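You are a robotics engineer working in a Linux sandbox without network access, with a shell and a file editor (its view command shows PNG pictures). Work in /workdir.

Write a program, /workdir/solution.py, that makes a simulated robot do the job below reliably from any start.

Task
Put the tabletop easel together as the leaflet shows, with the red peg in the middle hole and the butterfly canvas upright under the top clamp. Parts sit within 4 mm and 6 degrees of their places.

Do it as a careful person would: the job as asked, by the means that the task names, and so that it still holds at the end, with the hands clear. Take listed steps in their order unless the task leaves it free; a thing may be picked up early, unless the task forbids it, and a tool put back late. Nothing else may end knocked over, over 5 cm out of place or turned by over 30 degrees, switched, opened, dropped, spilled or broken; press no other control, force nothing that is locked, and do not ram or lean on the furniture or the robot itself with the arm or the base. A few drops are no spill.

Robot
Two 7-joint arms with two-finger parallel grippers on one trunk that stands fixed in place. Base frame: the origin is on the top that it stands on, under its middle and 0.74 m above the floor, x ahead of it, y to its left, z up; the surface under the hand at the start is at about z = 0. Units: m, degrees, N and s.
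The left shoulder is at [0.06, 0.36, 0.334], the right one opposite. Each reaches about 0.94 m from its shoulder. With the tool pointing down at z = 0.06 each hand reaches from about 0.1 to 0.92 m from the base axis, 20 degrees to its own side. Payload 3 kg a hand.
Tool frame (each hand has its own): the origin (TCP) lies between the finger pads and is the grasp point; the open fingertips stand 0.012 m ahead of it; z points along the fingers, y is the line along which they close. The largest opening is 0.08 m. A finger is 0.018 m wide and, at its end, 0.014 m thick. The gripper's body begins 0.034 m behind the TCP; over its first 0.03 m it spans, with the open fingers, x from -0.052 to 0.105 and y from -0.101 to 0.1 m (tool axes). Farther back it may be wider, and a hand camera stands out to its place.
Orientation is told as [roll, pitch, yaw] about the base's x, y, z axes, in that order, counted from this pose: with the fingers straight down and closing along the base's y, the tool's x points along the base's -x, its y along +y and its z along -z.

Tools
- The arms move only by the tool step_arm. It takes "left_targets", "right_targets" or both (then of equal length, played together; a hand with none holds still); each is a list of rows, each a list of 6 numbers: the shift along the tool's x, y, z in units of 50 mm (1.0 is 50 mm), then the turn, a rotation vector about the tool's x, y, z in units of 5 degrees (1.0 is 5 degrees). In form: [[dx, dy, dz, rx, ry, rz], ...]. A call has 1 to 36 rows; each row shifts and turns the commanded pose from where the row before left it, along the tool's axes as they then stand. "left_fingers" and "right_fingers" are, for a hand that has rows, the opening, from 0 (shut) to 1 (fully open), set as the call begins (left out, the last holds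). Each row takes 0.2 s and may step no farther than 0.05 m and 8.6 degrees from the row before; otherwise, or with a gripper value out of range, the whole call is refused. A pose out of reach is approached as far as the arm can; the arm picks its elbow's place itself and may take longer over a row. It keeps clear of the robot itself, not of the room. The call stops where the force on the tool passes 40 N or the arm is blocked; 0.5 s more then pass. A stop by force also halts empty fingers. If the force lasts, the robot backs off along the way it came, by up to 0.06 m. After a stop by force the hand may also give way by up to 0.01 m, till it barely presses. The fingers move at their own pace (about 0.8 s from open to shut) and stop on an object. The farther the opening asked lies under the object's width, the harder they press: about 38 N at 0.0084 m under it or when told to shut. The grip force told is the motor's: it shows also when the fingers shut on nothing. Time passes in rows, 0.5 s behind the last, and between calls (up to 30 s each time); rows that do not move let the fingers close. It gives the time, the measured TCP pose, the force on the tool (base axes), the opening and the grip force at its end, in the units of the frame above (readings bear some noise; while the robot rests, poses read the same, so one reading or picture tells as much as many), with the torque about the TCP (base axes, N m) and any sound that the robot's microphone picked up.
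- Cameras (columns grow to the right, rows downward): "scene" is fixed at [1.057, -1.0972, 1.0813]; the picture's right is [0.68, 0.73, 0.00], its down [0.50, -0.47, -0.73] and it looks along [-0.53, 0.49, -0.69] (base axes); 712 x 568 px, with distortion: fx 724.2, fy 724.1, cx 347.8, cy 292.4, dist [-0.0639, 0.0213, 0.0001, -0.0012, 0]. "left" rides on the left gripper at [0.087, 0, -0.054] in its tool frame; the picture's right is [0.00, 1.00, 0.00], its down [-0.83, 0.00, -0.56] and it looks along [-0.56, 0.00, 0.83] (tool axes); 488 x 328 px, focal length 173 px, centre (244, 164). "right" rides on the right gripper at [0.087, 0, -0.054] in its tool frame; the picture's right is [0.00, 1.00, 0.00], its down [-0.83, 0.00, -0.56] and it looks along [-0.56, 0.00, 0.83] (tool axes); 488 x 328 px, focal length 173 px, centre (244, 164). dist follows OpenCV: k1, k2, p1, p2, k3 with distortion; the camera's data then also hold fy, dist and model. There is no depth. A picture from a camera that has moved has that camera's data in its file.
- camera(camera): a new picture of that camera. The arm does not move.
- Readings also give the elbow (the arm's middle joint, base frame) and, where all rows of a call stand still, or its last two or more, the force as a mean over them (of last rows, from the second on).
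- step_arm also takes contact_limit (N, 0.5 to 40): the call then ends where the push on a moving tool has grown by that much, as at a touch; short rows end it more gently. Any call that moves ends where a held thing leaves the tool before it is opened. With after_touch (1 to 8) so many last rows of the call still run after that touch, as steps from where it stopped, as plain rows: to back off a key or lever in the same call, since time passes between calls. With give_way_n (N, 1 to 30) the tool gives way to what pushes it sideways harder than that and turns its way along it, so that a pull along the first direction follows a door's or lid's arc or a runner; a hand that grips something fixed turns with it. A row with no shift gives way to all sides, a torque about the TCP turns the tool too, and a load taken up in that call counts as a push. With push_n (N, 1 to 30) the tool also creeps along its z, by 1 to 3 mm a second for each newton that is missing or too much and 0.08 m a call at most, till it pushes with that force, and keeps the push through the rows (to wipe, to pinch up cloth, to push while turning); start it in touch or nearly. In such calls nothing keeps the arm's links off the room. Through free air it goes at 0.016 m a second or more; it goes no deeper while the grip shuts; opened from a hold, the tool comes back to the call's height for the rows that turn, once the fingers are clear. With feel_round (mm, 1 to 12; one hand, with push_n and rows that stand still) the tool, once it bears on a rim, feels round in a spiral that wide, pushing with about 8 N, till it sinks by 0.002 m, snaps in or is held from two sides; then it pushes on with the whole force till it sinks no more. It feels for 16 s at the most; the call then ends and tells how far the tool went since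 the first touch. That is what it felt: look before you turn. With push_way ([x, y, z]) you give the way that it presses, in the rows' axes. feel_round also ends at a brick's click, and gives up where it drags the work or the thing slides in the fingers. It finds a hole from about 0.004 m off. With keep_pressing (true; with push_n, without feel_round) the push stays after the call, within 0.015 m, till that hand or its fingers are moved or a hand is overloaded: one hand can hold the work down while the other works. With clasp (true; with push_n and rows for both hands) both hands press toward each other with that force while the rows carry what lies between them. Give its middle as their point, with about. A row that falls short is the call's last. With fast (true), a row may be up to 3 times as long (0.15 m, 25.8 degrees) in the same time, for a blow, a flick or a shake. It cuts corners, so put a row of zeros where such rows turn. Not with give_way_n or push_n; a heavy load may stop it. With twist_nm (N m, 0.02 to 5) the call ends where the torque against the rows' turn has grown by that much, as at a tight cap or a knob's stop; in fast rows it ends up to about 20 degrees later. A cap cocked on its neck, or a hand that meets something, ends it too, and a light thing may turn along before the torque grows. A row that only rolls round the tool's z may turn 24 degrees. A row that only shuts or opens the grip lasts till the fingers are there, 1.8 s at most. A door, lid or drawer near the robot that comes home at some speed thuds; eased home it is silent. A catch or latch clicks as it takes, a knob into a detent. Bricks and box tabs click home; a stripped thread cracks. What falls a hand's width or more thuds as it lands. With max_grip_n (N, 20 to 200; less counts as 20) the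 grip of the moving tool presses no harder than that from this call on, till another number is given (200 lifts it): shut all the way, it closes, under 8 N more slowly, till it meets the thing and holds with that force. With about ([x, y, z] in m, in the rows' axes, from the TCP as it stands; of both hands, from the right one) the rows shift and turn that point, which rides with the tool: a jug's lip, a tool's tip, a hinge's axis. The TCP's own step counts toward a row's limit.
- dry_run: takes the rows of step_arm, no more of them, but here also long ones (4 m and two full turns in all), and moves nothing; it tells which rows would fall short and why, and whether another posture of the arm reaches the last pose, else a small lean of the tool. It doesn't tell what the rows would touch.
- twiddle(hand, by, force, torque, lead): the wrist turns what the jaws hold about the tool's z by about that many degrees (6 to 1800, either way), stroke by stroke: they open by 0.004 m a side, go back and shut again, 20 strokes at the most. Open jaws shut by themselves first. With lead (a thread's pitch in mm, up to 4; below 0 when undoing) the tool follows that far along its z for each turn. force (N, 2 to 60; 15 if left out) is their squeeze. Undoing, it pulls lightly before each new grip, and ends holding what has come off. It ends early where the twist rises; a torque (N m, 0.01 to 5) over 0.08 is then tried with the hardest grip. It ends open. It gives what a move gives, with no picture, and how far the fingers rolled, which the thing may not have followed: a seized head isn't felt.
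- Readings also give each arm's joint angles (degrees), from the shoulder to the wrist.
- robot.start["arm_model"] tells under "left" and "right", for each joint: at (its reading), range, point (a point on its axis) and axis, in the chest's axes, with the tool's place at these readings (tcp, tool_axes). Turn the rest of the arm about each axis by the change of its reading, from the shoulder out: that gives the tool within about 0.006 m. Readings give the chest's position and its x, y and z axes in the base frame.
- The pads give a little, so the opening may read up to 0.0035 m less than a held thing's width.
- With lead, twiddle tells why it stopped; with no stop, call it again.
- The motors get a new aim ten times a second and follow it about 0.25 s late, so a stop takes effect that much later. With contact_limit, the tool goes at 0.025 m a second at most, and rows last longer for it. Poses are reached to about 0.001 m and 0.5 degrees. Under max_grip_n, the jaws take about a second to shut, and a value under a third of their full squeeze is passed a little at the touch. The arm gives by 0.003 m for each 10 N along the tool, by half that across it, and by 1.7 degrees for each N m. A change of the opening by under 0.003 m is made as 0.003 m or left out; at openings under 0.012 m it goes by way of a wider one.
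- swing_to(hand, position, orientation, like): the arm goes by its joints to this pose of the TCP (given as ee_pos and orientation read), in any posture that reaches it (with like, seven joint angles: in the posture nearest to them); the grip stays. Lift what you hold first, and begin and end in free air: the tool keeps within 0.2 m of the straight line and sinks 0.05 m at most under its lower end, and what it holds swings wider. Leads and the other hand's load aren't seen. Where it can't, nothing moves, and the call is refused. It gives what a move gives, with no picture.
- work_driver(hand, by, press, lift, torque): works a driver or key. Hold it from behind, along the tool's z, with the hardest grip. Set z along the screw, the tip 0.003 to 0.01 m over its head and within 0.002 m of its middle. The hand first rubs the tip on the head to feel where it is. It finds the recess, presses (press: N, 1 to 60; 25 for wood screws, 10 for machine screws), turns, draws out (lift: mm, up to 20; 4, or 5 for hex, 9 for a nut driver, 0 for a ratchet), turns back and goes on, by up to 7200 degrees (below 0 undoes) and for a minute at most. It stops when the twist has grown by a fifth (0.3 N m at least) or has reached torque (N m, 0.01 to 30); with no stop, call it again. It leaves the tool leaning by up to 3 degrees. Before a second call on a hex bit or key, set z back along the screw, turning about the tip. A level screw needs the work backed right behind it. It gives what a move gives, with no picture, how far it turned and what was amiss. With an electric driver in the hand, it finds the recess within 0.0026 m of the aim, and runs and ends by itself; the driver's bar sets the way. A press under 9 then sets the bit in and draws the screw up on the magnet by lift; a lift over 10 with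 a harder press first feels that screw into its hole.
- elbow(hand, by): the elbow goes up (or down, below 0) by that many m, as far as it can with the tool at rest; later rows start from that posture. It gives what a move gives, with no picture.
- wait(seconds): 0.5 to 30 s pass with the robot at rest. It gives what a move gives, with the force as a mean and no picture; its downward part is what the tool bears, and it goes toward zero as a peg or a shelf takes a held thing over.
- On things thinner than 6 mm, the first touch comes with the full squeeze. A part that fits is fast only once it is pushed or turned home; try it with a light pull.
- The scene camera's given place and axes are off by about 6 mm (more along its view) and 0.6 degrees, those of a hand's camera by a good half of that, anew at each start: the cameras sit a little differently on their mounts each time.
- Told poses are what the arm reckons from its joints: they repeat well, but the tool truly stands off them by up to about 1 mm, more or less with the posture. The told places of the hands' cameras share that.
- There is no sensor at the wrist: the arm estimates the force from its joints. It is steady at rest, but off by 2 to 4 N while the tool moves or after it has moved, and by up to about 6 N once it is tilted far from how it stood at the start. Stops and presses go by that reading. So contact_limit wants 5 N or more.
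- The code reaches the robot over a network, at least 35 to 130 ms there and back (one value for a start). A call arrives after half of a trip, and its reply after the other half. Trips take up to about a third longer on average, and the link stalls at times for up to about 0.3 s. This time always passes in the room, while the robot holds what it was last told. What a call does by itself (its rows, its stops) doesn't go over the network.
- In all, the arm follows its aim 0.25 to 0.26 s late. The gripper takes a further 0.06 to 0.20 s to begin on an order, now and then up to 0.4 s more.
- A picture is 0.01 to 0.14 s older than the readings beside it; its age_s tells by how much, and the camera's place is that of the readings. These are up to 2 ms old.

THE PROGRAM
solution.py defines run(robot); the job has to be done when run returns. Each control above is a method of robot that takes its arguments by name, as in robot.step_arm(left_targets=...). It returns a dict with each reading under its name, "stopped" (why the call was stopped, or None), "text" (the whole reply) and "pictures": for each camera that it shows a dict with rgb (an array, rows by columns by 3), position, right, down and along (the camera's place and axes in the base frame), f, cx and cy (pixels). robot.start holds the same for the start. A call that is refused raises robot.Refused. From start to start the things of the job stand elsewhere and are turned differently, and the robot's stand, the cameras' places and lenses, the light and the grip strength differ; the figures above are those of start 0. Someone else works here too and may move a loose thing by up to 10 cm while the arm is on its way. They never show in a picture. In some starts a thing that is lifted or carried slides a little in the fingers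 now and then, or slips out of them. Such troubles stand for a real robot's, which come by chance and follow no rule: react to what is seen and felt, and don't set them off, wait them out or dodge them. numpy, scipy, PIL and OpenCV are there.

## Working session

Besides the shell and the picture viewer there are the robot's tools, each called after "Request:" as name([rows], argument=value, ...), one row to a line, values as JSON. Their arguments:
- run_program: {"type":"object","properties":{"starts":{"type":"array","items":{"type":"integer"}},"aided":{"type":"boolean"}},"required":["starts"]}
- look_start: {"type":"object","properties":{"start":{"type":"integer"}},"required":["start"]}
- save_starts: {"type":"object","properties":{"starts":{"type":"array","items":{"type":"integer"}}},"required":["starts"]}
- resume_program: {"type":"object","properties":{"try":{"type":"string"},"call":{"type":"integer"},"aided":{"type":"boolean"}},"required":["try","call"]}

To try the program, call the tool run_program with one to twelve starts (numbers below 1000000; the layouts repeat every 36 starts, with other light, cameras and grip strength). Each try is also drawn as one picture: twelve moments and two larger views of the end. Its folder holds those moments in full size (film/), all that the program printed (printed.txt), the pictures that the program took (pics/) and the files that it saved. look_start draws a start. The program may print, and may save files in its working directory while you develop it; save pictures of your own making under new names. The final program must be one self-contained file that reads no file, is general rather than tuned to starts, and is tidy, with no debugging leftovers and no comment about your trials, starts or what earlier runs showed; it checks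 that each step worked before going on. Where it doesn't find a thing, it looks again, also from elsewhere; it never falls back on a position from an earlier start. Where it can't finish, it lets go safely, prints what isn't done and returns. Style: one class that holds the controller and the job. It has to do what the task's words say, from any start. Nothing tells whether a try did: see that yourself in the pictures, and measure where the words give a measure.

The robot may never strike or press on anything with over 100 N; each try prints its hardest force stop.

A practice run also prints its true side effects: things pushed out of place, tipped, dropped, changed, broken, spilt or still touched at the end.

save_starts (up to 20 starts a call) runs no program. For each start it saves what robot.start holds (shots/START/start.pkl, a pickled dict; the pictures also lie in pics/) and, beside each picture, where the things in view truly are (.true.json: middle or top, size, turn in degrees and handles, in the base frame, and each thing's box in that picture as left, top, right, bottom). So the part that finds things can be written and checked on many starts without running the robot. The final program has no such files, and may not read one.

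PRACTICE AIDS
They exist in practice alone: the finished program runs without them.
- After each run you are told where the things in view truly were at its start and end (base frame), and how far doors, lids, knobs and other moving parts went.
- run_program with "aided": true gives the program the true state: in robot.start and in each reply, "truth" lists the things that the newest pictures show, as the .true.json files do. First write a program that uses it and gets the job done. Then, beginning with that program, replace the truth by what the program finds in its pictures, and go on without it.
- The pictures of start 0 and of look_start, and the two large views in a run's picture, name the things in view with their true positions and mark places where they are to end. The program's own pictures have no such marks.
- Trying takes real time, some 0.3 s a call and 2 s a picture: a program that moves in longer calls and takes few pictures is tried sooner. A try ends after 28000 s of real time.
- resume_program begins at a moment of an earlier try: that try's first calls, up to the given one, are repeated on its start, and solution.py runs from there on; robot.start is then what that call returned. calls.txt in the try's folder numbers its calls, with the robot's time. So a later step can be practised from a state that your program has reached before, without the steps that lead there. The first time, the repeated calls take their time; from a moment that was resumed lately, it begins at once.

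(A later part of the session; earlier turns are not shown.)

```bash
cd /workdir; cat dev/core.py | sed -n 1,520p
```

```text
"""Puts the tabletop easel together with the right arm, guided by its hand camera.

Lengths are in mm and angles in degrees. A pose is a 4x4 matrix, and a box is the 4x4 matrix
that maps the cube [-1, 1]^3 onto it. In a part's frame x is its width, -y its front and z up.
"""
import contextlib
import itertools

import cv2
import numpy as np
from numpy.linalg import inv, norm
from scipy.spatial.transform import Rotation


def move(x=0.0, y=0.0, z=0.0):
    pose = np.eye(4)
    pose[:3, 3] = x, y, z
    return pose


def turn(axes, degrees):
    pose = np.eye(4)
    pose[:3, :3] = Rotation.from_euler(axes, degrees, degrees=True).as_matrix()
    return pose


def twist(six):
    """The pose for a shift and a rotation vector."""
    pose = move(*six[:3])
    pose[:3, :3] = Rotation.from_rotvec(six[3:], degrees=True).as_matrix()
    return pose


def untwist(pose):
    return np.r_[pose[:3, 3], Rotation.from_matrix(pose[:3, :3]).as_rotvec(degrees=True)]


def apply(pose, points):
    return np.asarray(points) @ pose[:3, :3].T + pose[:3, 3]


def pointing(point, into, ahead, tilt):
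    """The tool at a point: its fingers point along into, tilted towards ahead, the side that its camera is on."""
    pose = move(*point)
    pose[:3, :3] = np.c_[ahead, np.cross(into, ahead), into]
    return pose @ turn('y', tilt)


def blocks(*spans):
    """Boxes from spans (x0, x1, y0, y1, z0, z1)."""
    return np.array([move(*np.add(s[::2], s[1::2]) / 2) @ np.diag([*np.abs(np.subtract(s[1::2], s[::2])) / 2, 1])
                     for s in spans]).reshape(-1, 4, 4)


def collar(half, front, back, low, high):
    """Four boxes round the hole that takes the mast."""
    x, y = 12.4, 8.4
    return blocks((-half, -x, front, back, low, high), (x, half, front, back, low, high),
                  (-x, x, front, -y, low, high), (-x, x, y, back, low, high))


X, Y, Z = np.eye(3)
DOWN = turn('y', 180)
LENS = np.array([87, 0, -54])
STEPS = ('foot', 'mast', 'peg', 'ledge', 'canvas', 'clamp')
SOCKET, SOCKET_DEPTH = move(0, 28.5, 66.2) @ turn('x', -12), 40
MAST, HOLES = 290, (62, 88, 114)
SHAPES = {
    'foot': np.r_[blocks((-87, -63, -95, 95, 0, 18.3), (63, 87, -95, 95, 0, 18.3), (-63, 63, -85.6, -61.3, 0, 16.5),
                         (-63, 63, -11.6, 56.4, 0, 16.5)), SOCKET @ collar(28, -20, 20, -56, 0)],
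    'mast': blocks((-12, 12, -8, 8, 0, MAST - 3.5), (-9.5, 9.5, -5.5, 5.5, MAST - 3.5, MAST)),
    'peg': blocks((-6, 6, -18, 0, -6, 6), (-2.5, 2.5, 0, 20, -2.5, 2.5)),
    'ledge': np.r_[collar(24, -36, 19, 0, 18), blocks((-75, -24, -36, -3.8, 0, 18), (24, 75, -36, -3.8, 0, 18),
                                                      (-75, 75, -36, -29.6, 18, 25))],
    'canvas': blocks((-65, 65, -8.5, 8.5, 0, 130)),
    'clamp': np.r_[collar(26, -36, 19, 0, 18), blocks((-26, 26, -36, -29.6, -7, 0))],
    'board': blocks((-170, 170, -105, 105, 0, 6)),
    'leaflet': move(0, -96, 0) @ turn('x', -19.5) @ blocks((-210, 210, 0, 3, 0, 281)),
}
MIDDLES = {'foot': (0, 0, 10), 'mast': (0, 0, 145), 'peg': (0, -5, 0), 'ledge': (0, -15, 9), 'canvas': (0, 0, 65),
           'clamp': (0, -8.5, 9), 'board': (0, 0, 3), 'leaflet': (0, -96, 0)}
# The rests, rails and cradle on the parts board.
FIXTURES = blocks((-118, -108, -2, 32, 6, 13), (108, 118, -2, 32, 6, 13), (15, 105, 62, 98, 6, 20),
                  (32, 39, -78, -37, 6, 14), (64, 71, -78, -37, 6, 14), (104, 136, -72, -59, 6, 9))
TABLE = blocks((-500, 1200, -1200, 1200, -100, 0))
# The trunk, the arms' bases and the furniture beyond the table.
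ROOM = blocks((-22, 22, -22, 22, 0, 1200), (-130, 75, -48, 48, 0, 110), (-90, 140, -450, -270, 0, 200),
              (-90, 140, 270, 450, 0, 200), (440, 1000, 100, 700, -700, 200))
# Balls that stand for an arm: a place along its joints, a joint and a step aside along its axis, and the radius.
BALLS = np.array([(1, 1, -75, 65), (1, 1, 75, 65), (1.5, 1, 0, 60), (2, 3, 0, 60), (3, 3, -55, 58), (3, 3, 55, 58), (3.2, 5, 0, 65),
                  (3.4, 5, 0, 65), (3.6, 5, 0, 65), (3.8, 5, 0, 65), (4, 5, 0, 70), (3.75, 5, 70, 42), (4, 5, 75, 52)])
HAND = blocks((-20, 20, -102, 102, -50, -36), (-32, 32, -102, 102, -104, -50), (-52, -28, -16, 16, -85, -47))
WRIST = np.r_[blocks((-44, 44, -44, 44, -290, -104), (-35, 35, -95, -44, -160, -110), (28, 85, -10, 10, -100, -70)),
              move(93, 0, -68.5) @ turn('y', -34) @ blocks((-12, 12, -14, 14, -17, 17))]
# Each part's host, and its place on the host.
PLACES = {'mast': ('foot', SOCKET @ move(z=-SOCKET_DEPTH)), 'peg': ('mast', move(0, -8, HOLES[1])),
          'ledge': ('mast', move(z=HOLES[1] + 8.5)), 'canvas': ('ledge', move(0, -17.5, 18)),
          'clamp': ('mast', move(z=HOLES[1] + 8.5 + 18 + 130))}
# How each thing lies at first, and a mix of red, green and blue in which its top stands out.
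RESTS = {'foot': move(), 'board': move(), 'leaflet': move(), 'mast': move(145, 0, 21) @ turn('zy', (-90, -90)),
         'peg': move(z=14.5), 'ledge': move(z=6), 'clamp': move(z=12), 'canvas': move(z=6)}
# The ways in which a fallen part may come to rest: turns about x and y, and the height of what it lies on.
FALLS = {'foot': [(0, 0, 3)], 'mast': [(90, 0, 3), (0, 90, 3), (90, 0, 18), (0, 90, 18)], 'peg': [(0, 0, 3), (90, 0, 3)],
         'ledge': [(x, 0, 3) for x in (0, 180, 90, -90)] + [(0, 0, 18)],
         'canvas': [(x, 0, 3) for x in (0, 25, 45, 62, 74, 82, 90)] + [(90, 0, 20)],
         'clamp': [(x, 0, 3) for x in (0, 180, 90, -90)] + [(0, 90, 3), (0, -90, 3)]}
# The turns that leave the canvas's outline as it is.
TWINS = {'canvas': [move(z=65) @ turn('yz', (a, b)) @ move(z=-65) for a in (0, 90, 180, 270) for b in (0, 180)]}
# Where a part can be held however it lies: a point, the axis along which the fingers close, and the width.
HOLDS = {'foot': [], 'mast': [((0, 0, z), axis, width) for z in (100, 145, 190) for axis, width in ((X, 24), (Y, 16))],
         'peg': [((0, -9, 0), X, 17), ((0, -9, 0), Z, 17)], 'canvas': [((x, 0, z), Y, 17) for x in (-48, 48) for z in (17, 113)],
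         'ledge': [((0, 8, 9), X, 48), ((0, -8.5, 9), Y, 55)]
         + [(point, axis, width) for x in (-50, 50) for point, axis, width in (((x, -19.9, 9), Y, 32.2), ((x, -33, 12.5), Z, 25))],
         'clamp': [((0, -8.5, 9), X, 52), ((0, -8.5, 9), Y, 55), ((0, 10, 9), Z, 18)]}
# Level spots on and beside the board, in its frame.
SPOTS = (-40, -20, 6), (-255, -40, 0), (255, -10, 0), (255, 60, 0)
BERTHS = {'mast': move(0, 15) @ turn('z', 180), 'peg': move(120, -55), 'canvas': move(60, 80)}
TINTS = {'peg': [(0.6, -0.9, 0.3)], 'board': [(-1, 0, 1)], 'leaflet': [(-0.5, 0, 1)]}
WOOD = [(1, 0, -1), (0.33, 0.33, 0.33)]
TABLE_TOP, TABLE_BACK = (100, 580, -900, 180), (-150, 250, -950, -500)
# Camera places for the survey, each with the hand's heading and pitch.
OUTLOOKS = (((420, -550, 330), -95, 15), ((350, -580, 380), -10, 20), ((400, -620, 320), 70, 15),
            ((420, -270, 320), 95, 15), ((370, -260, 380), 10, 20), ((420, -120, 330), -55, 15))
SEEDS = np.array([[a, -10, 0, 120, b, 60, c] for a in (-40, 30) for b in (-70, 0, 70) for c in (-150, -45, 60)], float)
PARKED = move(550, 170, 550) @ DOWN, np.array([22.0, 0, 0, 85, 0, 95, 22])
HOVER, HINGE, LEAN, CORNER = 60, 120, 15, np.array([12, 8])
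TILTS, TRIES, SEEN = np.arange(-45, 53, 7.5), 24, 0.36


class Easel:
    """The arm's controller, its sight and the job."""

    def __init__(self, robot):
        self.robot = robot
        self.edges = {name: self.outline(name) for name in SHAPES}
        self.poses, self.built = {}, []
        self.target = self.held = self.in_hand = self.held_width = self.pickup = None
        self.misses = self.fumbles = 0
        self.easel_lost = self.butterfly_seen = False
        self.random = np.random.default_rng(0)
        self.reply = robot.start
        self.use('right')
        picture = robot.start['pictures']['right']
        camera = move(*np.multiply(picture['position'], 1000))
        camera[:3, :3] = Rotation.from_matrix(np.c_[picture['right'], picture['down'], picture['along']]).as_matrix()
        self.mount = inv(self.tool) @ camera

    # ---- The arm's model

    def use(self, hand):
        """Makes this the arm that is moved and planned for. The other one stands still and is kept clear of."""
        self.load_arm('left' if hand == 'right' else 'right')
        self.other_arm = self.limbs(self.joints)
        self.load_arm(hand)

    def load_arm(self, hand):
        start, self.hand = self.robot.start, hand
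        self.read(self.reply)
        self.aim, model = self.tool, start['arm_model'][hand]
        chest = move(*np.multiply(start['chest position'], 1000))
        chest[:3, :3] = np.transpose(start['chest axes'])
        self.zero, self.limits = np.array(model['at']), np.array(model['range'])
        self.pivots = apply(chest, np.multiply(model['point'], 1000))
        self.axes = np.array(model['axis']) @ chest[:3, :3].T
        self.axes /= norm(self.axes, axis=1, keepdims=True)
        self.flange = chest @ move(*np.multiply(model['tcp'], 1000))
        self.flange[:3, :3] = Rotation.from_matrix(chest[:3, :3] @ np.transpose(model['tool_axes'])).as_matrix()

    def forward(self, postures):
        """Tool poses, joint places and joint axes for rows of joint angles."""
        count = len(postures)
        spins = Rotation.from_rotvec(((postures - self.zero)[..., None] * self.axes).reshape(-1, 3), degrees=True)
        spins = spins.as_matrix().reshape(count, 7, 3, 3)
        link = np.tile(np.eye(4), (count, 1, 1))
        points, axes = np.empty((2, count, 7, 3))
        for i in range(7):
            points[:, i], axes[:, i] = link[:, :3, :3] @ self.pivots[i] + link[:, :3, 3], link[:, :3, :3] @ self.axes[i]
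            link[:, :3, :3] = link[:, :3, :3] @ spins[:, i]
            link[:, :3, 3] = points[:, i] - link[:, :3, :3] @ self.pivots[i]
        return link @ self.flange, points, axes

    def strain(self, postures):
        """How awkward postures are, and the slope of that."""
        low = np.maximum(35 - (postures - self.limits[:, 0]), 0)
        high = np.maximum(35 - (self.limits[:, 1] - postures), 0)
        weights = np.array([0.3, 0, 1, 0, 0.4, 0, 0]) / 90 ** 2
        return (((low ** 2 + high ** 2) / 400 + weights * postures ** 2).sum(1),
                2 * ((high - low) / 400 + weights * postures))

    def inverse(self, pose, postures, steps=40):
        """Easy postures that reach the pose, each found from one of those given, and which of them do reach it."""
        for step in range(steps):
            tools, points, axes = self.forward(postures)
            twists = Rotation.from_matrix(pose[:3, :3] @ tools[:, :3, :3].transpose(0, 2, 1)).as_rotvec()
            error = np.c_[(pose[:3, 3] - tools[:, :3, 3]) / 250, twists]
            jacobian = np.concatenate([np.cross(axes, tools[:, None, :3, 3] - points) / 250, axes], axis=2)
            solver = jacobian @ inv(jacobian.transpose(0, 2, 1) @ jacobian + 0.005 * np.eye(6))
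            ease = -np.clip(3 * self.strain(postures)[1], -0.1, 0.1) * (step < steps - 6)
            change = ease + (solver @ (error - (ease[:, None] @ jacobian)[:, 0])[..., None])[..., 0]
            change *= np.minimum(1, 0.4 / (np.abs(change).max(1, keepdims=True) + 1e-9))
            postures = np.clip(postures + np.degrees(change), self.limits[:, 0] + 4, self.limits[:, 1] - 4)
        return postures, np.abs(error).max(1) < 0.003

    # ---- Clearance

    @staticmethod
    def gaps(boxes, others):
        """For each box a lower bound of its distance from the others, by separating axes."""
        a, b = boxes.reshape(-1, 4, 4), others
        faces = b[:, :3, :3] / norm(b[:, :3, :3], axis=1, keepdims=True)
        apart = (np.abs(np.einsum('ijk,jkl->ijl', a[:, None, :3, 3] - b[:, :3, 3], faces)) - norm(b[:, :3, :3], axis=1)
                 - np.abs(a[:, None, :3, :3].transpose(0, 1, 3, 2) @ faces).sum(2)).max(2)
        i, j = np.nonzero(apart < 30)
        u, v = a[i, :3, :3].transpose(0, 2, 1), b[j, :3, :3].transpose(0, 2, 1)
        axes = np.concatenate([u, v, np.cross(u[:, :, None], v[:, None]).reshape(-1, 9, 3) + 1e-9], axis=1)
        axes /= norm(axes, axis=2, keepdims=True)
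        spread = np.abs(axes @ np.concatenate([u, v], axis=1).transpose(0, 2, 1)).sum(2)
        apart[i, j] = (np.abs(axes @ (a[i, :3, 3] - b[j, :3, 3])[..., None])[..., 0] - spread).max(1)
        return apart.min(1).reshape(boxes.shape[:-2])

    @staticmethod
    def fingers(inner, outer):
        """The room that the fingers take between two openings."""
        return blocks(*[(-x, x, side * inner / 2, side * (outer / 2 + thick), low, high) for side in (-1, 1)
                        for x, thick, low, high in ((9, 14, -8, 12), (10, 20, -22, -8), (11, 26, -36, -22))])

    def obstacles(self, *without):
        boxes = [self.other_arm, TABLE, ROOM] + [pose @ SHAPES[name] for name, pose in self.poses.items() if name not in (*without, self.held)]
        if 'board' in self.poses:
            boxes.append(self.poses['board'] @ FIXTURES)
        return np.concatenate(boxes)

    def balls(self, postures):
        """The middles of the arm's balls, as poses. The left arm is the mirror image of the right."""
        _, points, axes = self.forward(postures)
        shares, aside = np.maximum(1 - np.abs(BALLS[:, :1] - np.arange(7)), 0), BALLS[:, 2:3] * (1 if self.hand == 'right' else -1)
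        balls = np.tile(np.eye(4), (len(points), len(BALLS), 1, 1))
        balls[..., :3, 3] = shares @ points + aside * axes[:, BALLS[:, 1].astype(int)]
        return balls

    def limbs(self, posture):
        """Boxes that stand for the arm from its shoulder to its fingertips."""
        cubes = self.balls(posture[None])[0] @ blocks(*np.outer(BALLS[:, 3], (-1, 1) * 3))
        return np.r_[cubes, self.forward(posture[None])[0][0] @ np.r_[HAND, WRIST, self.fingers(0, 80)]]

    def arm_gaps(self, postures, obstacles):
        """The arm's clearance from the obstacles and from the wall behind it."""
        balls = self.balls(postures)
        return (np.minimum(self.gaps(balls, obstacles), balls[..., 0, 3] + 215) - BALLS[:, 3]).min(1)

    def posture(self, poses, obstacles, seeds=SEEDS):
        """The cost of following the poses in turn, and the best posture to begin in."""
        first = postures = seeds
        cost = np.zeros(len(seeds))
        for index, pose in enumerate(poses):
            before = postures
            postures, reached = self.inverse(pose, before, 20 if index else 40)
            if index:
                reached &= np.abs(postures - before).max(1) < 70
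            else:
                first = postures
            cost += np.where(reached, self.strain(postures)[0], np.inf) / len(poses)
            cost += np.where(self.arm_gaps(postures, obstacles) > 5, 0, np.inf)
            if np.isinf(cost).all():
                break
        cost += 0.1 * (((first - self.joints) / 90) ** 2).sum(1)
        return cost.min(), first[cost.argmin()]

    # ---- Motion

    def read(self, reply):
        self.reply = reply
        self.tool = move(*np.multiply(reply[f'{self.hand}_ee_pos'], 1000)) @ turn('xyz', reply[f'{self.hand}_orientation']) @ DOWN
        self.joints = np.array(reply[f'{self.hand}_joint angles'])
        self.opening = reply[f'{self.hand}_grip_width'] * 1000

    def accept(self, reply, aim):
        """Takes in the reply to a move that aimed the tool at a pose, and returns why it was stopped, if it was."""
        self.read(reply)
        self.aim = self.tool if reply['stopped'] else aim @ twist(0.3 * untwist(inv(aim) @ self.tool))
        if self.held and self.opening < self.held_width - 5:
            name, self.held = self.held, None
            self.poses.pop(name)
            raise RuntimeError(f'the {name} slipped out of the fingers')
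        return reply['stopped']

    def swing(self, pose, posture):
        """Moves the arm by its joints, and tells whether it found a way."""
        angles = Rotation.from_matrix((pose @ DOWN)[:3, :3]).as_euler('xyz', degrees=True)
        try:
            reply = self.robot.swing_to(hand=self.hand, position=(pose[:3, 3] / 1000).tolist(), orientation=angles.tolist(),
                                        like=[float(angle) for angle in posture])
        except self.robot.Refused:
            return False
        if self.accept(reply, pose):
            raise RuntimeError(f'the {self.hand} arm was stopped on its way')
        return True

    @staticmethod
    def rows(poses):
        return [(untwist(inv(a) @ b) / (50, 50, 50, 5, 5, 5)).round(6).tolist() for a, b in zip(poses, poses[1:])]

    @staticmethod
    def line(start, end, step, angle=6):
        """Poses on the straight way from one to another, the last included, at most a step and an angle apart."""
        way = untwist(inv(start) @ end)
        count = int(max(norm(way[:3]) / step, norm(way[3:]) / angle)) + 1
        return [start @ twist(way * (k + 1) / count) for k in range(count)]

    def step(self, **arguments):
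        try:
            self.read(self.robot.step_arm(**arguments))
        except self.robot.Refused as refusal:
            raise RuntimeError(f'the arm refused a move: {refusal}') from refusal
        return self.reply

    def follow(self, poses, **options):
        """Steps the tool through poses, a row for each, and returns why it was stopped, if it was."""
        rows = self.rows([self.aim, *poses])
        for k in range(0, len(rows), 36):
            if self.accept(self.step(**{f'{self.hand}_targets': rows[k:k + 36]}, **options), poses[:k + 36][-1]):
                return self.reply['stopped']
        return ''

    def slide(self, goal, step=20.0, touch=None, about=(0, 0, 0)):
        """Moves a point of the tool straight to the goal, so many mm a row, and tells whether it was stopped."""
        start, way = self.aim @ move(*about), untwist(inv(self.aim @ move(*about)) @ goal @ move(*about))
        count = int(max(norm(goal[:3, 3] - self.aim[:3, 3]) / step, norm(way[3:]) / 6)) + 1
        poses = [start @ twist(way * (k + 1) / count) @ inv(move(*about)) for k in range(count)]
        stopped = self.follow(poses, **({'contact_limit': touch} if touch else {}))
        if "row's line" in stopped:
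            share = apply(inv(start) @ self.tool, about) @ way[:3] / (way[:3] @ way[:3] + 1e-6)
            self.aim = start @ twist(way * share) @ inv(move(*about))
        return bool(stopped)

    def jaws(self, opening):
        self.follow([self.aim], **{f'{self.hand}_fingers': min(opening / 80, 1.0)})

    def hand_gaps(self, tools, obstacles):
        """The clearance of the hand and its load at each tool pose."""
        body = [HAND, WRIST, self.fingers(self.opening, self.opening)]
        if self.held:
            body.append(self.in_hand @ SHAPES[self.held])
        return self.gaps(np.array(tools)[:, None] @ np.concatenate(body), obstacles).min(1)

    def open_air(self, pose, obstacles):
        """The lowest pose straight above this one where the hand and its load have room to swing."""
        poses = [move(z=rise) @ pose for rise in range(0, 220, 10)]
        gaps = self.hand_gaps(poses, obstacles)
        passable = np.minimum.accumulate(gaps) > min(gaps[0], 4) - 1
        return poses[np.argmax(np.minimum(gaps, 25) * passable)]

    @staticmethod
    def between(start, end, step):
        """Postures on the way from one to another, the last included, at most a step apart."""
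        return np.linspace(start, end, int(norm(end - start) / step) + 2)[1:]

    def rate(self, stops, obstacles):
        """The cost of a route, and by what share it lacks clearance. A load should stay low and well inside the table."""
        postures = np.concatenate([stops[:1]] + [self.between(a, b, 4) for a, b in zip(stops, stops[1:])])
        tools = self.forward(postures)[0]
        gaps = np.minimum(self.hand_gaps(tools, obstacles), self.arm_gaps(postures, obstacles) + 20)
        near_ends = np.minimum(gaps[[0, -1]] - 2, 18) + 0.6 * norm(postures[:, None] - stops[[0, -1]], axis=2)
        wanted = np.minimum(near_ends.min(1), {None: 45, 'foot': 25}.get(self.held, 35))
        lack = np.maximum((wanted - gaps) / np.maximum(wanted, 15), 0)
        exposure = np.full(len(tools), 40.0)
        if self.held:
            x, _, z, _ = (tools @ self.in_hand @ (*MIDDLES[self.held], 1)).T
            exposure += z + 0.7 * np.maximum(x - self.poses['board'][0, 3], 0)
        return 10 * lack.max() + lack.sum() + exposure.sum() / 1000, lack.max()

    def route(self, start, end, obstacles):
        """Postures that lead clear of everything from one posture to another, found by shifting stops on the way."""
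        def shifted(posture, shift):
            return self.inverse(move(*shift) @ self.forward(posture[None])[0][0], posture[None], 10)[0][0]

        stops = np.array([start + share * (end - start) for share in (0, 0.15, 0.5, 0.8, 1)])
        cost, lack = self.rate(stops, obstacles)
        if lack < 0.05 and not self.held:
            return [start, end]
        heights = self.forward(stops)[0][:, 2, 3]
        lowered = np.array([start, *[shifted(stops[k], (min(heights[[0, 4]]) - heights[k]) * Z) for k in (1, 2, 3)], end])
        cost, lack, stops = min((cost, lack, stops), (*self.rate(lowered, obstacles), lowered), key=lambda option: option[0])
        for trial in range(500):
            tried, (first, last) = stops.copy(), np.sort(self.random.integers(1, 4, 2))
            shift = self.random.normal(0, self.random.choice((15, 40, 120)), 3)
            tried[first:last + 1] = [shifted(stop, shift) for stop in stops[first:last + 1]]
            cost, lack, stops = min((cost, lack, stops), (*self.rate(tried, obstacles), tried), key=lambda option: option[0])
            if lack < 0.1 + trial / 1000 and trial >= (200 if self.held else 20):
                return stops
        raise RuntimeError('no clear way was found')

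    def advance(self, start, end):
        """Takes the arm from one posture to the next: a load in slow rows, the empty hand in a swing."""
        tools = self.forward(self.between(start, end, 2))[0]
        if self.held or not self.swing(tools[-1], end):
            if 'force' in self.follow(tools):
                raise RuntimeError('the hand met something on its way')
            self.probe(f'advance {np.abs(self.joints - end).max():.0f}')
            if np.abs(self.joints - end).max() > 12:
                self.swing(tools[-1], end)
        if norm((self.tool - tools[-1])[:3, 3]) > 15:
            raise RuntimeError('the arm fell short on its way')

    def travel(self, pose, posture=None):
        """Rises to open air, moves the arm over and comes down to the pose."""
        obstacles = self.obstacles()
        if posture is None:
            cost, posture = self.posture([pose], obstacles)
            if np.isinf(cost):
                raise RuntimeError('a pose is out of reach')
        raised, above = self.open_air(self.aim, obstacles), self.open_air(pose, obstacles)
        if raised[2, 3] > self.aim[2, 3] + 1:
            self.slide(raised)
        stops = self.route(self.joints, self.inverse(above, posture[None])[0][0], obstacles)
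        stops = [stops[0], *np.concatenate([self.between(a, b, 70) for a, b in zip(stops, stops[1:])])]
        for start, end in zip(stops, stops[1:]):
            self.advance(start, end)
        if above[2, 3] > pose[2, 3] + 1 and self.slide(pose, touch=8):
            raise RuntimeError('the hand met something on its way down')

    # ---- Sight

    @staticmethod
    def outline(name):
        """Points along a thing's bevelled edges, each with the normals of the two faces that meet there."""
        def spoke(k):
            return np.array([np.cos(k * np.pi / 12), 0, np.sin(k * np.pi / 12)])

        def rim(radius, y, z, face, sense=1, step=1):
            return [(radius * spoke(k) + (0, y, z), face * Y, sense * spoke(k)) for k in np.arange(0, 24, step)]

        if name == 'peg':
            sides = [((8.5 if y < 0 else 3.75) * spoke(k) + y * Y, spoke(k - 0.5), spoke(k + 0.5))
                     for k in range(24) for y in np.arange(-16.5, 16, 1.5)]
            return np.array(rim(8.7, -17.3, 0, -1, step=0.4) + rim(8.7, 0, 0, 1, step=0.4) + rim(2.6, 20, 0, 1, step=3) + sides)
        found, unit = [], inv(SHAPES[name])
        for box, axis, s, t in itertools.product(SHAPES[name], range(3), (-1, 1), (-1, 1)):
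            u, v, w = box[:3, axis], s * box[:3, (axis + 1) % 3], t * box[:3, (axis + 2) % 3]
            count = int(norm(u)) + 1
            points = box[:3, 3] + v + w + np.outer((2 * np.arange(count) + 1) / count - 1, u)
            v, w = v / norm(v), w / norm(w)
            for side in (v - w, w - v, v + w):
                local = (points + 0.2 * side) @ unit[:, :3, :3].transpose(0, 2, 1) + unit[:, None, :3, 3]
                points = points[~(np.abs(local) <= 1).all(2).any(0)]
            found += [(point - 0.25 * (v + w), v, w) for point in points]
        if name == 'mast':
            for z, side in itertools.product(HOLES, (-1, 1)):
                found += rim(4, 8 * side, z, side, -1)
        return np.array(found)

    @staticmethod
    def hidden(boxes, points, eye):
        unit = inv(boxes)
        spin, length = unit[:, :3, :3].transpose(0, 2, 1), norm(eye - points, axis=1)
        start, way = points @ spin + unit[:, None, :3, 3], (eye - points) / length[:, None] @ spin + 1e-12
        enter, leave = ((-np.sign(way) - start) / way).max(2), ((np.sign(way) - start) / way).min(2)
        return (np.minimum(leave, length) - np.maximum(enter, 0) > 0.4).any(0)

    def look(self):
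        picture = self.robot.camera(camera='right')['pictures']['right']
        hand = np.r_[HAND, self.fingers(self.opening - 2, self.opening + 4)]
        return {'image': cv2.GaussianBlur(picture['rgb'].astype(np.float32), (0, 0), 0.6), 'tool': self.tool,
                'f': picture['f'], 'centre': np.array([picture['cx'], picture['cy']]) - 0.5,
                'hand': self.tool @ move(1.5, 0, 1.5) @ hand}

    def project(self, view, points):
        """Pixels, places in the camera's frame, and which points are in the picture."""
        local = apply(inv(view['tool'] @ self.mount), points)
        pixels = local[:, :2] / np.maximum(local[:, 2:], 1) * view['f'] + view['centre']
        return pixels, local, (local[:, 2] > 20) & (np.abs(pixels - view['centre']) < view['centre'] - 4).all(1)

    @staticmethod
    def colours(view, pixels):
        return cv2.remap(view['image'], pixels.astype(np.float32), None, cv2.INTER_LINEAR, borderMode=cv2.BORDER_REPLICATE)

    def visible(self, view, name, pose, boxes):
        edges, eye = self.edges[name], (view['tool'] @ self.mount)[:3, 3]
        points, normals = apply(pose, edges[:, 0]), edges[:, 1:] @ pose[:3, :3].T
        facing = np.einsum('nij,nj->ni', normals, eye - points) > 0
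        sharp = ((normals[:, 0] * normals[:, 1]).sum(1) < 0.5) & (name != 'peg')
        _, local, inside = self.project(view, points)
        stride = 1 if name == 'peg' else np.clip(local[:, 2] // 120, 1, 3)
        keep = inside & facing.any(1) & (sharp | ~facing.all(1)) & (np.arange(len(points)) % stride == 0)
        keep[keep] = ~self.hidden(np.r_[boxes, view['hand']], (points + 0.25 * normals.sum(1))[keep], eye)
        return edges[keep]

    def match(self, view, name, pose, edges, reach):
        """For each edge point the nearest clear edge in the picture: its pixel, outward normal and weight, and the glare there."""
        points = apply(pose, edges[:, 0])
        pixels = self.project(view, points)[0]
        along = self.project(view, points + np.cross(edges[:, 1], edges[:, 2]) @ pose[:3, :3].T)[0] - pixels
        along /= norm(along, axis=1, keepdims=True) + 1e-9
        across, steps = along[:, ::-1] * (1, -1), np.arange(-reach - 1, reach + 1.1, 0.5)
        outward = self.project(view, points + (edges[:, 1] + edges[:, 2]) @ pose[:3, :3].T)[0] - pixels
        across *= np.where((across * outward).sum(1, keepdims=True) < 0, -1, 1)
        line = pixels[:, None] + steps[:, None] * across[:, None]
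        profile = sum(self.colours(view, line + k * along[:, None]) for k in (-1, 0, 1)) / 3
        contrast = 200 * norm(profile[:, 3:-1] - profile[:, 1:-3], axis=2) / (profile[:, 2:-2].mean(2) + 60)
        slope = norm(profile[:, 2:] ** 1.5 - profile[:, :-2] ** 1.5, axis=2)
        left, middle, right, steps = slope[:, :-2], slope[:, 1:-1], slope[:, 2:], steps[2:-2]
        merit = ((middle >= left) & (middle > right)) * np.minimum(contrast, 25) * np.exp(-1.4 * (steps / reach) ** 2)
        if name == 'peg':
            # The glossy head mirrors things, so on it only a step from red to another colour counts.
            red = profile @ (1, -2, 1) / (profile.sum(2) + 20)
            beyond = np.pad(red, ((0, 0), (0, 2)), 'edge')[:, 6:]
            merit *= (edges[:, :1, 1] > 0) | (beyond < np.minimum(red[:, :-4] - 0.03, 0.07))
        pick = np.arange(len(points)), merit.argmax(1)
        shift = steps[pick[1]] + 0.25 * (left - right)[pick] / np.minimum((left - 2 * middle + right)[pick], -1e-6)
        weight = np.clip((contrast[pick] - 4) / 12, 0, 1) * (merit[pick] > 0)
        return pixels + (shift * (weight > 0))[:, None] * across, across, weight, (profile[..., 0] > 246).mean(1)

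    def fit(self, views, groups, reaches=(6, 4, 2.5, 1.5), calibrate=False):
        """Fits things to the edges in the pictures, and with calibrate also the camera's seat on the hand.

        A group moves as one: it is a dict of guessed poses, a frame, and its slack in that frame.
        Returns the poses and their support, the share of the visible edges that the pictures bear out.
        """
        poses = {name: pose for group in groups for name, pose in group[0].items()}
        slack = np.concatenate([group[2] for group in groups] + [(4, 4, 8, 1, 1, 1) if calibrate else [1e-4] * 6])
```

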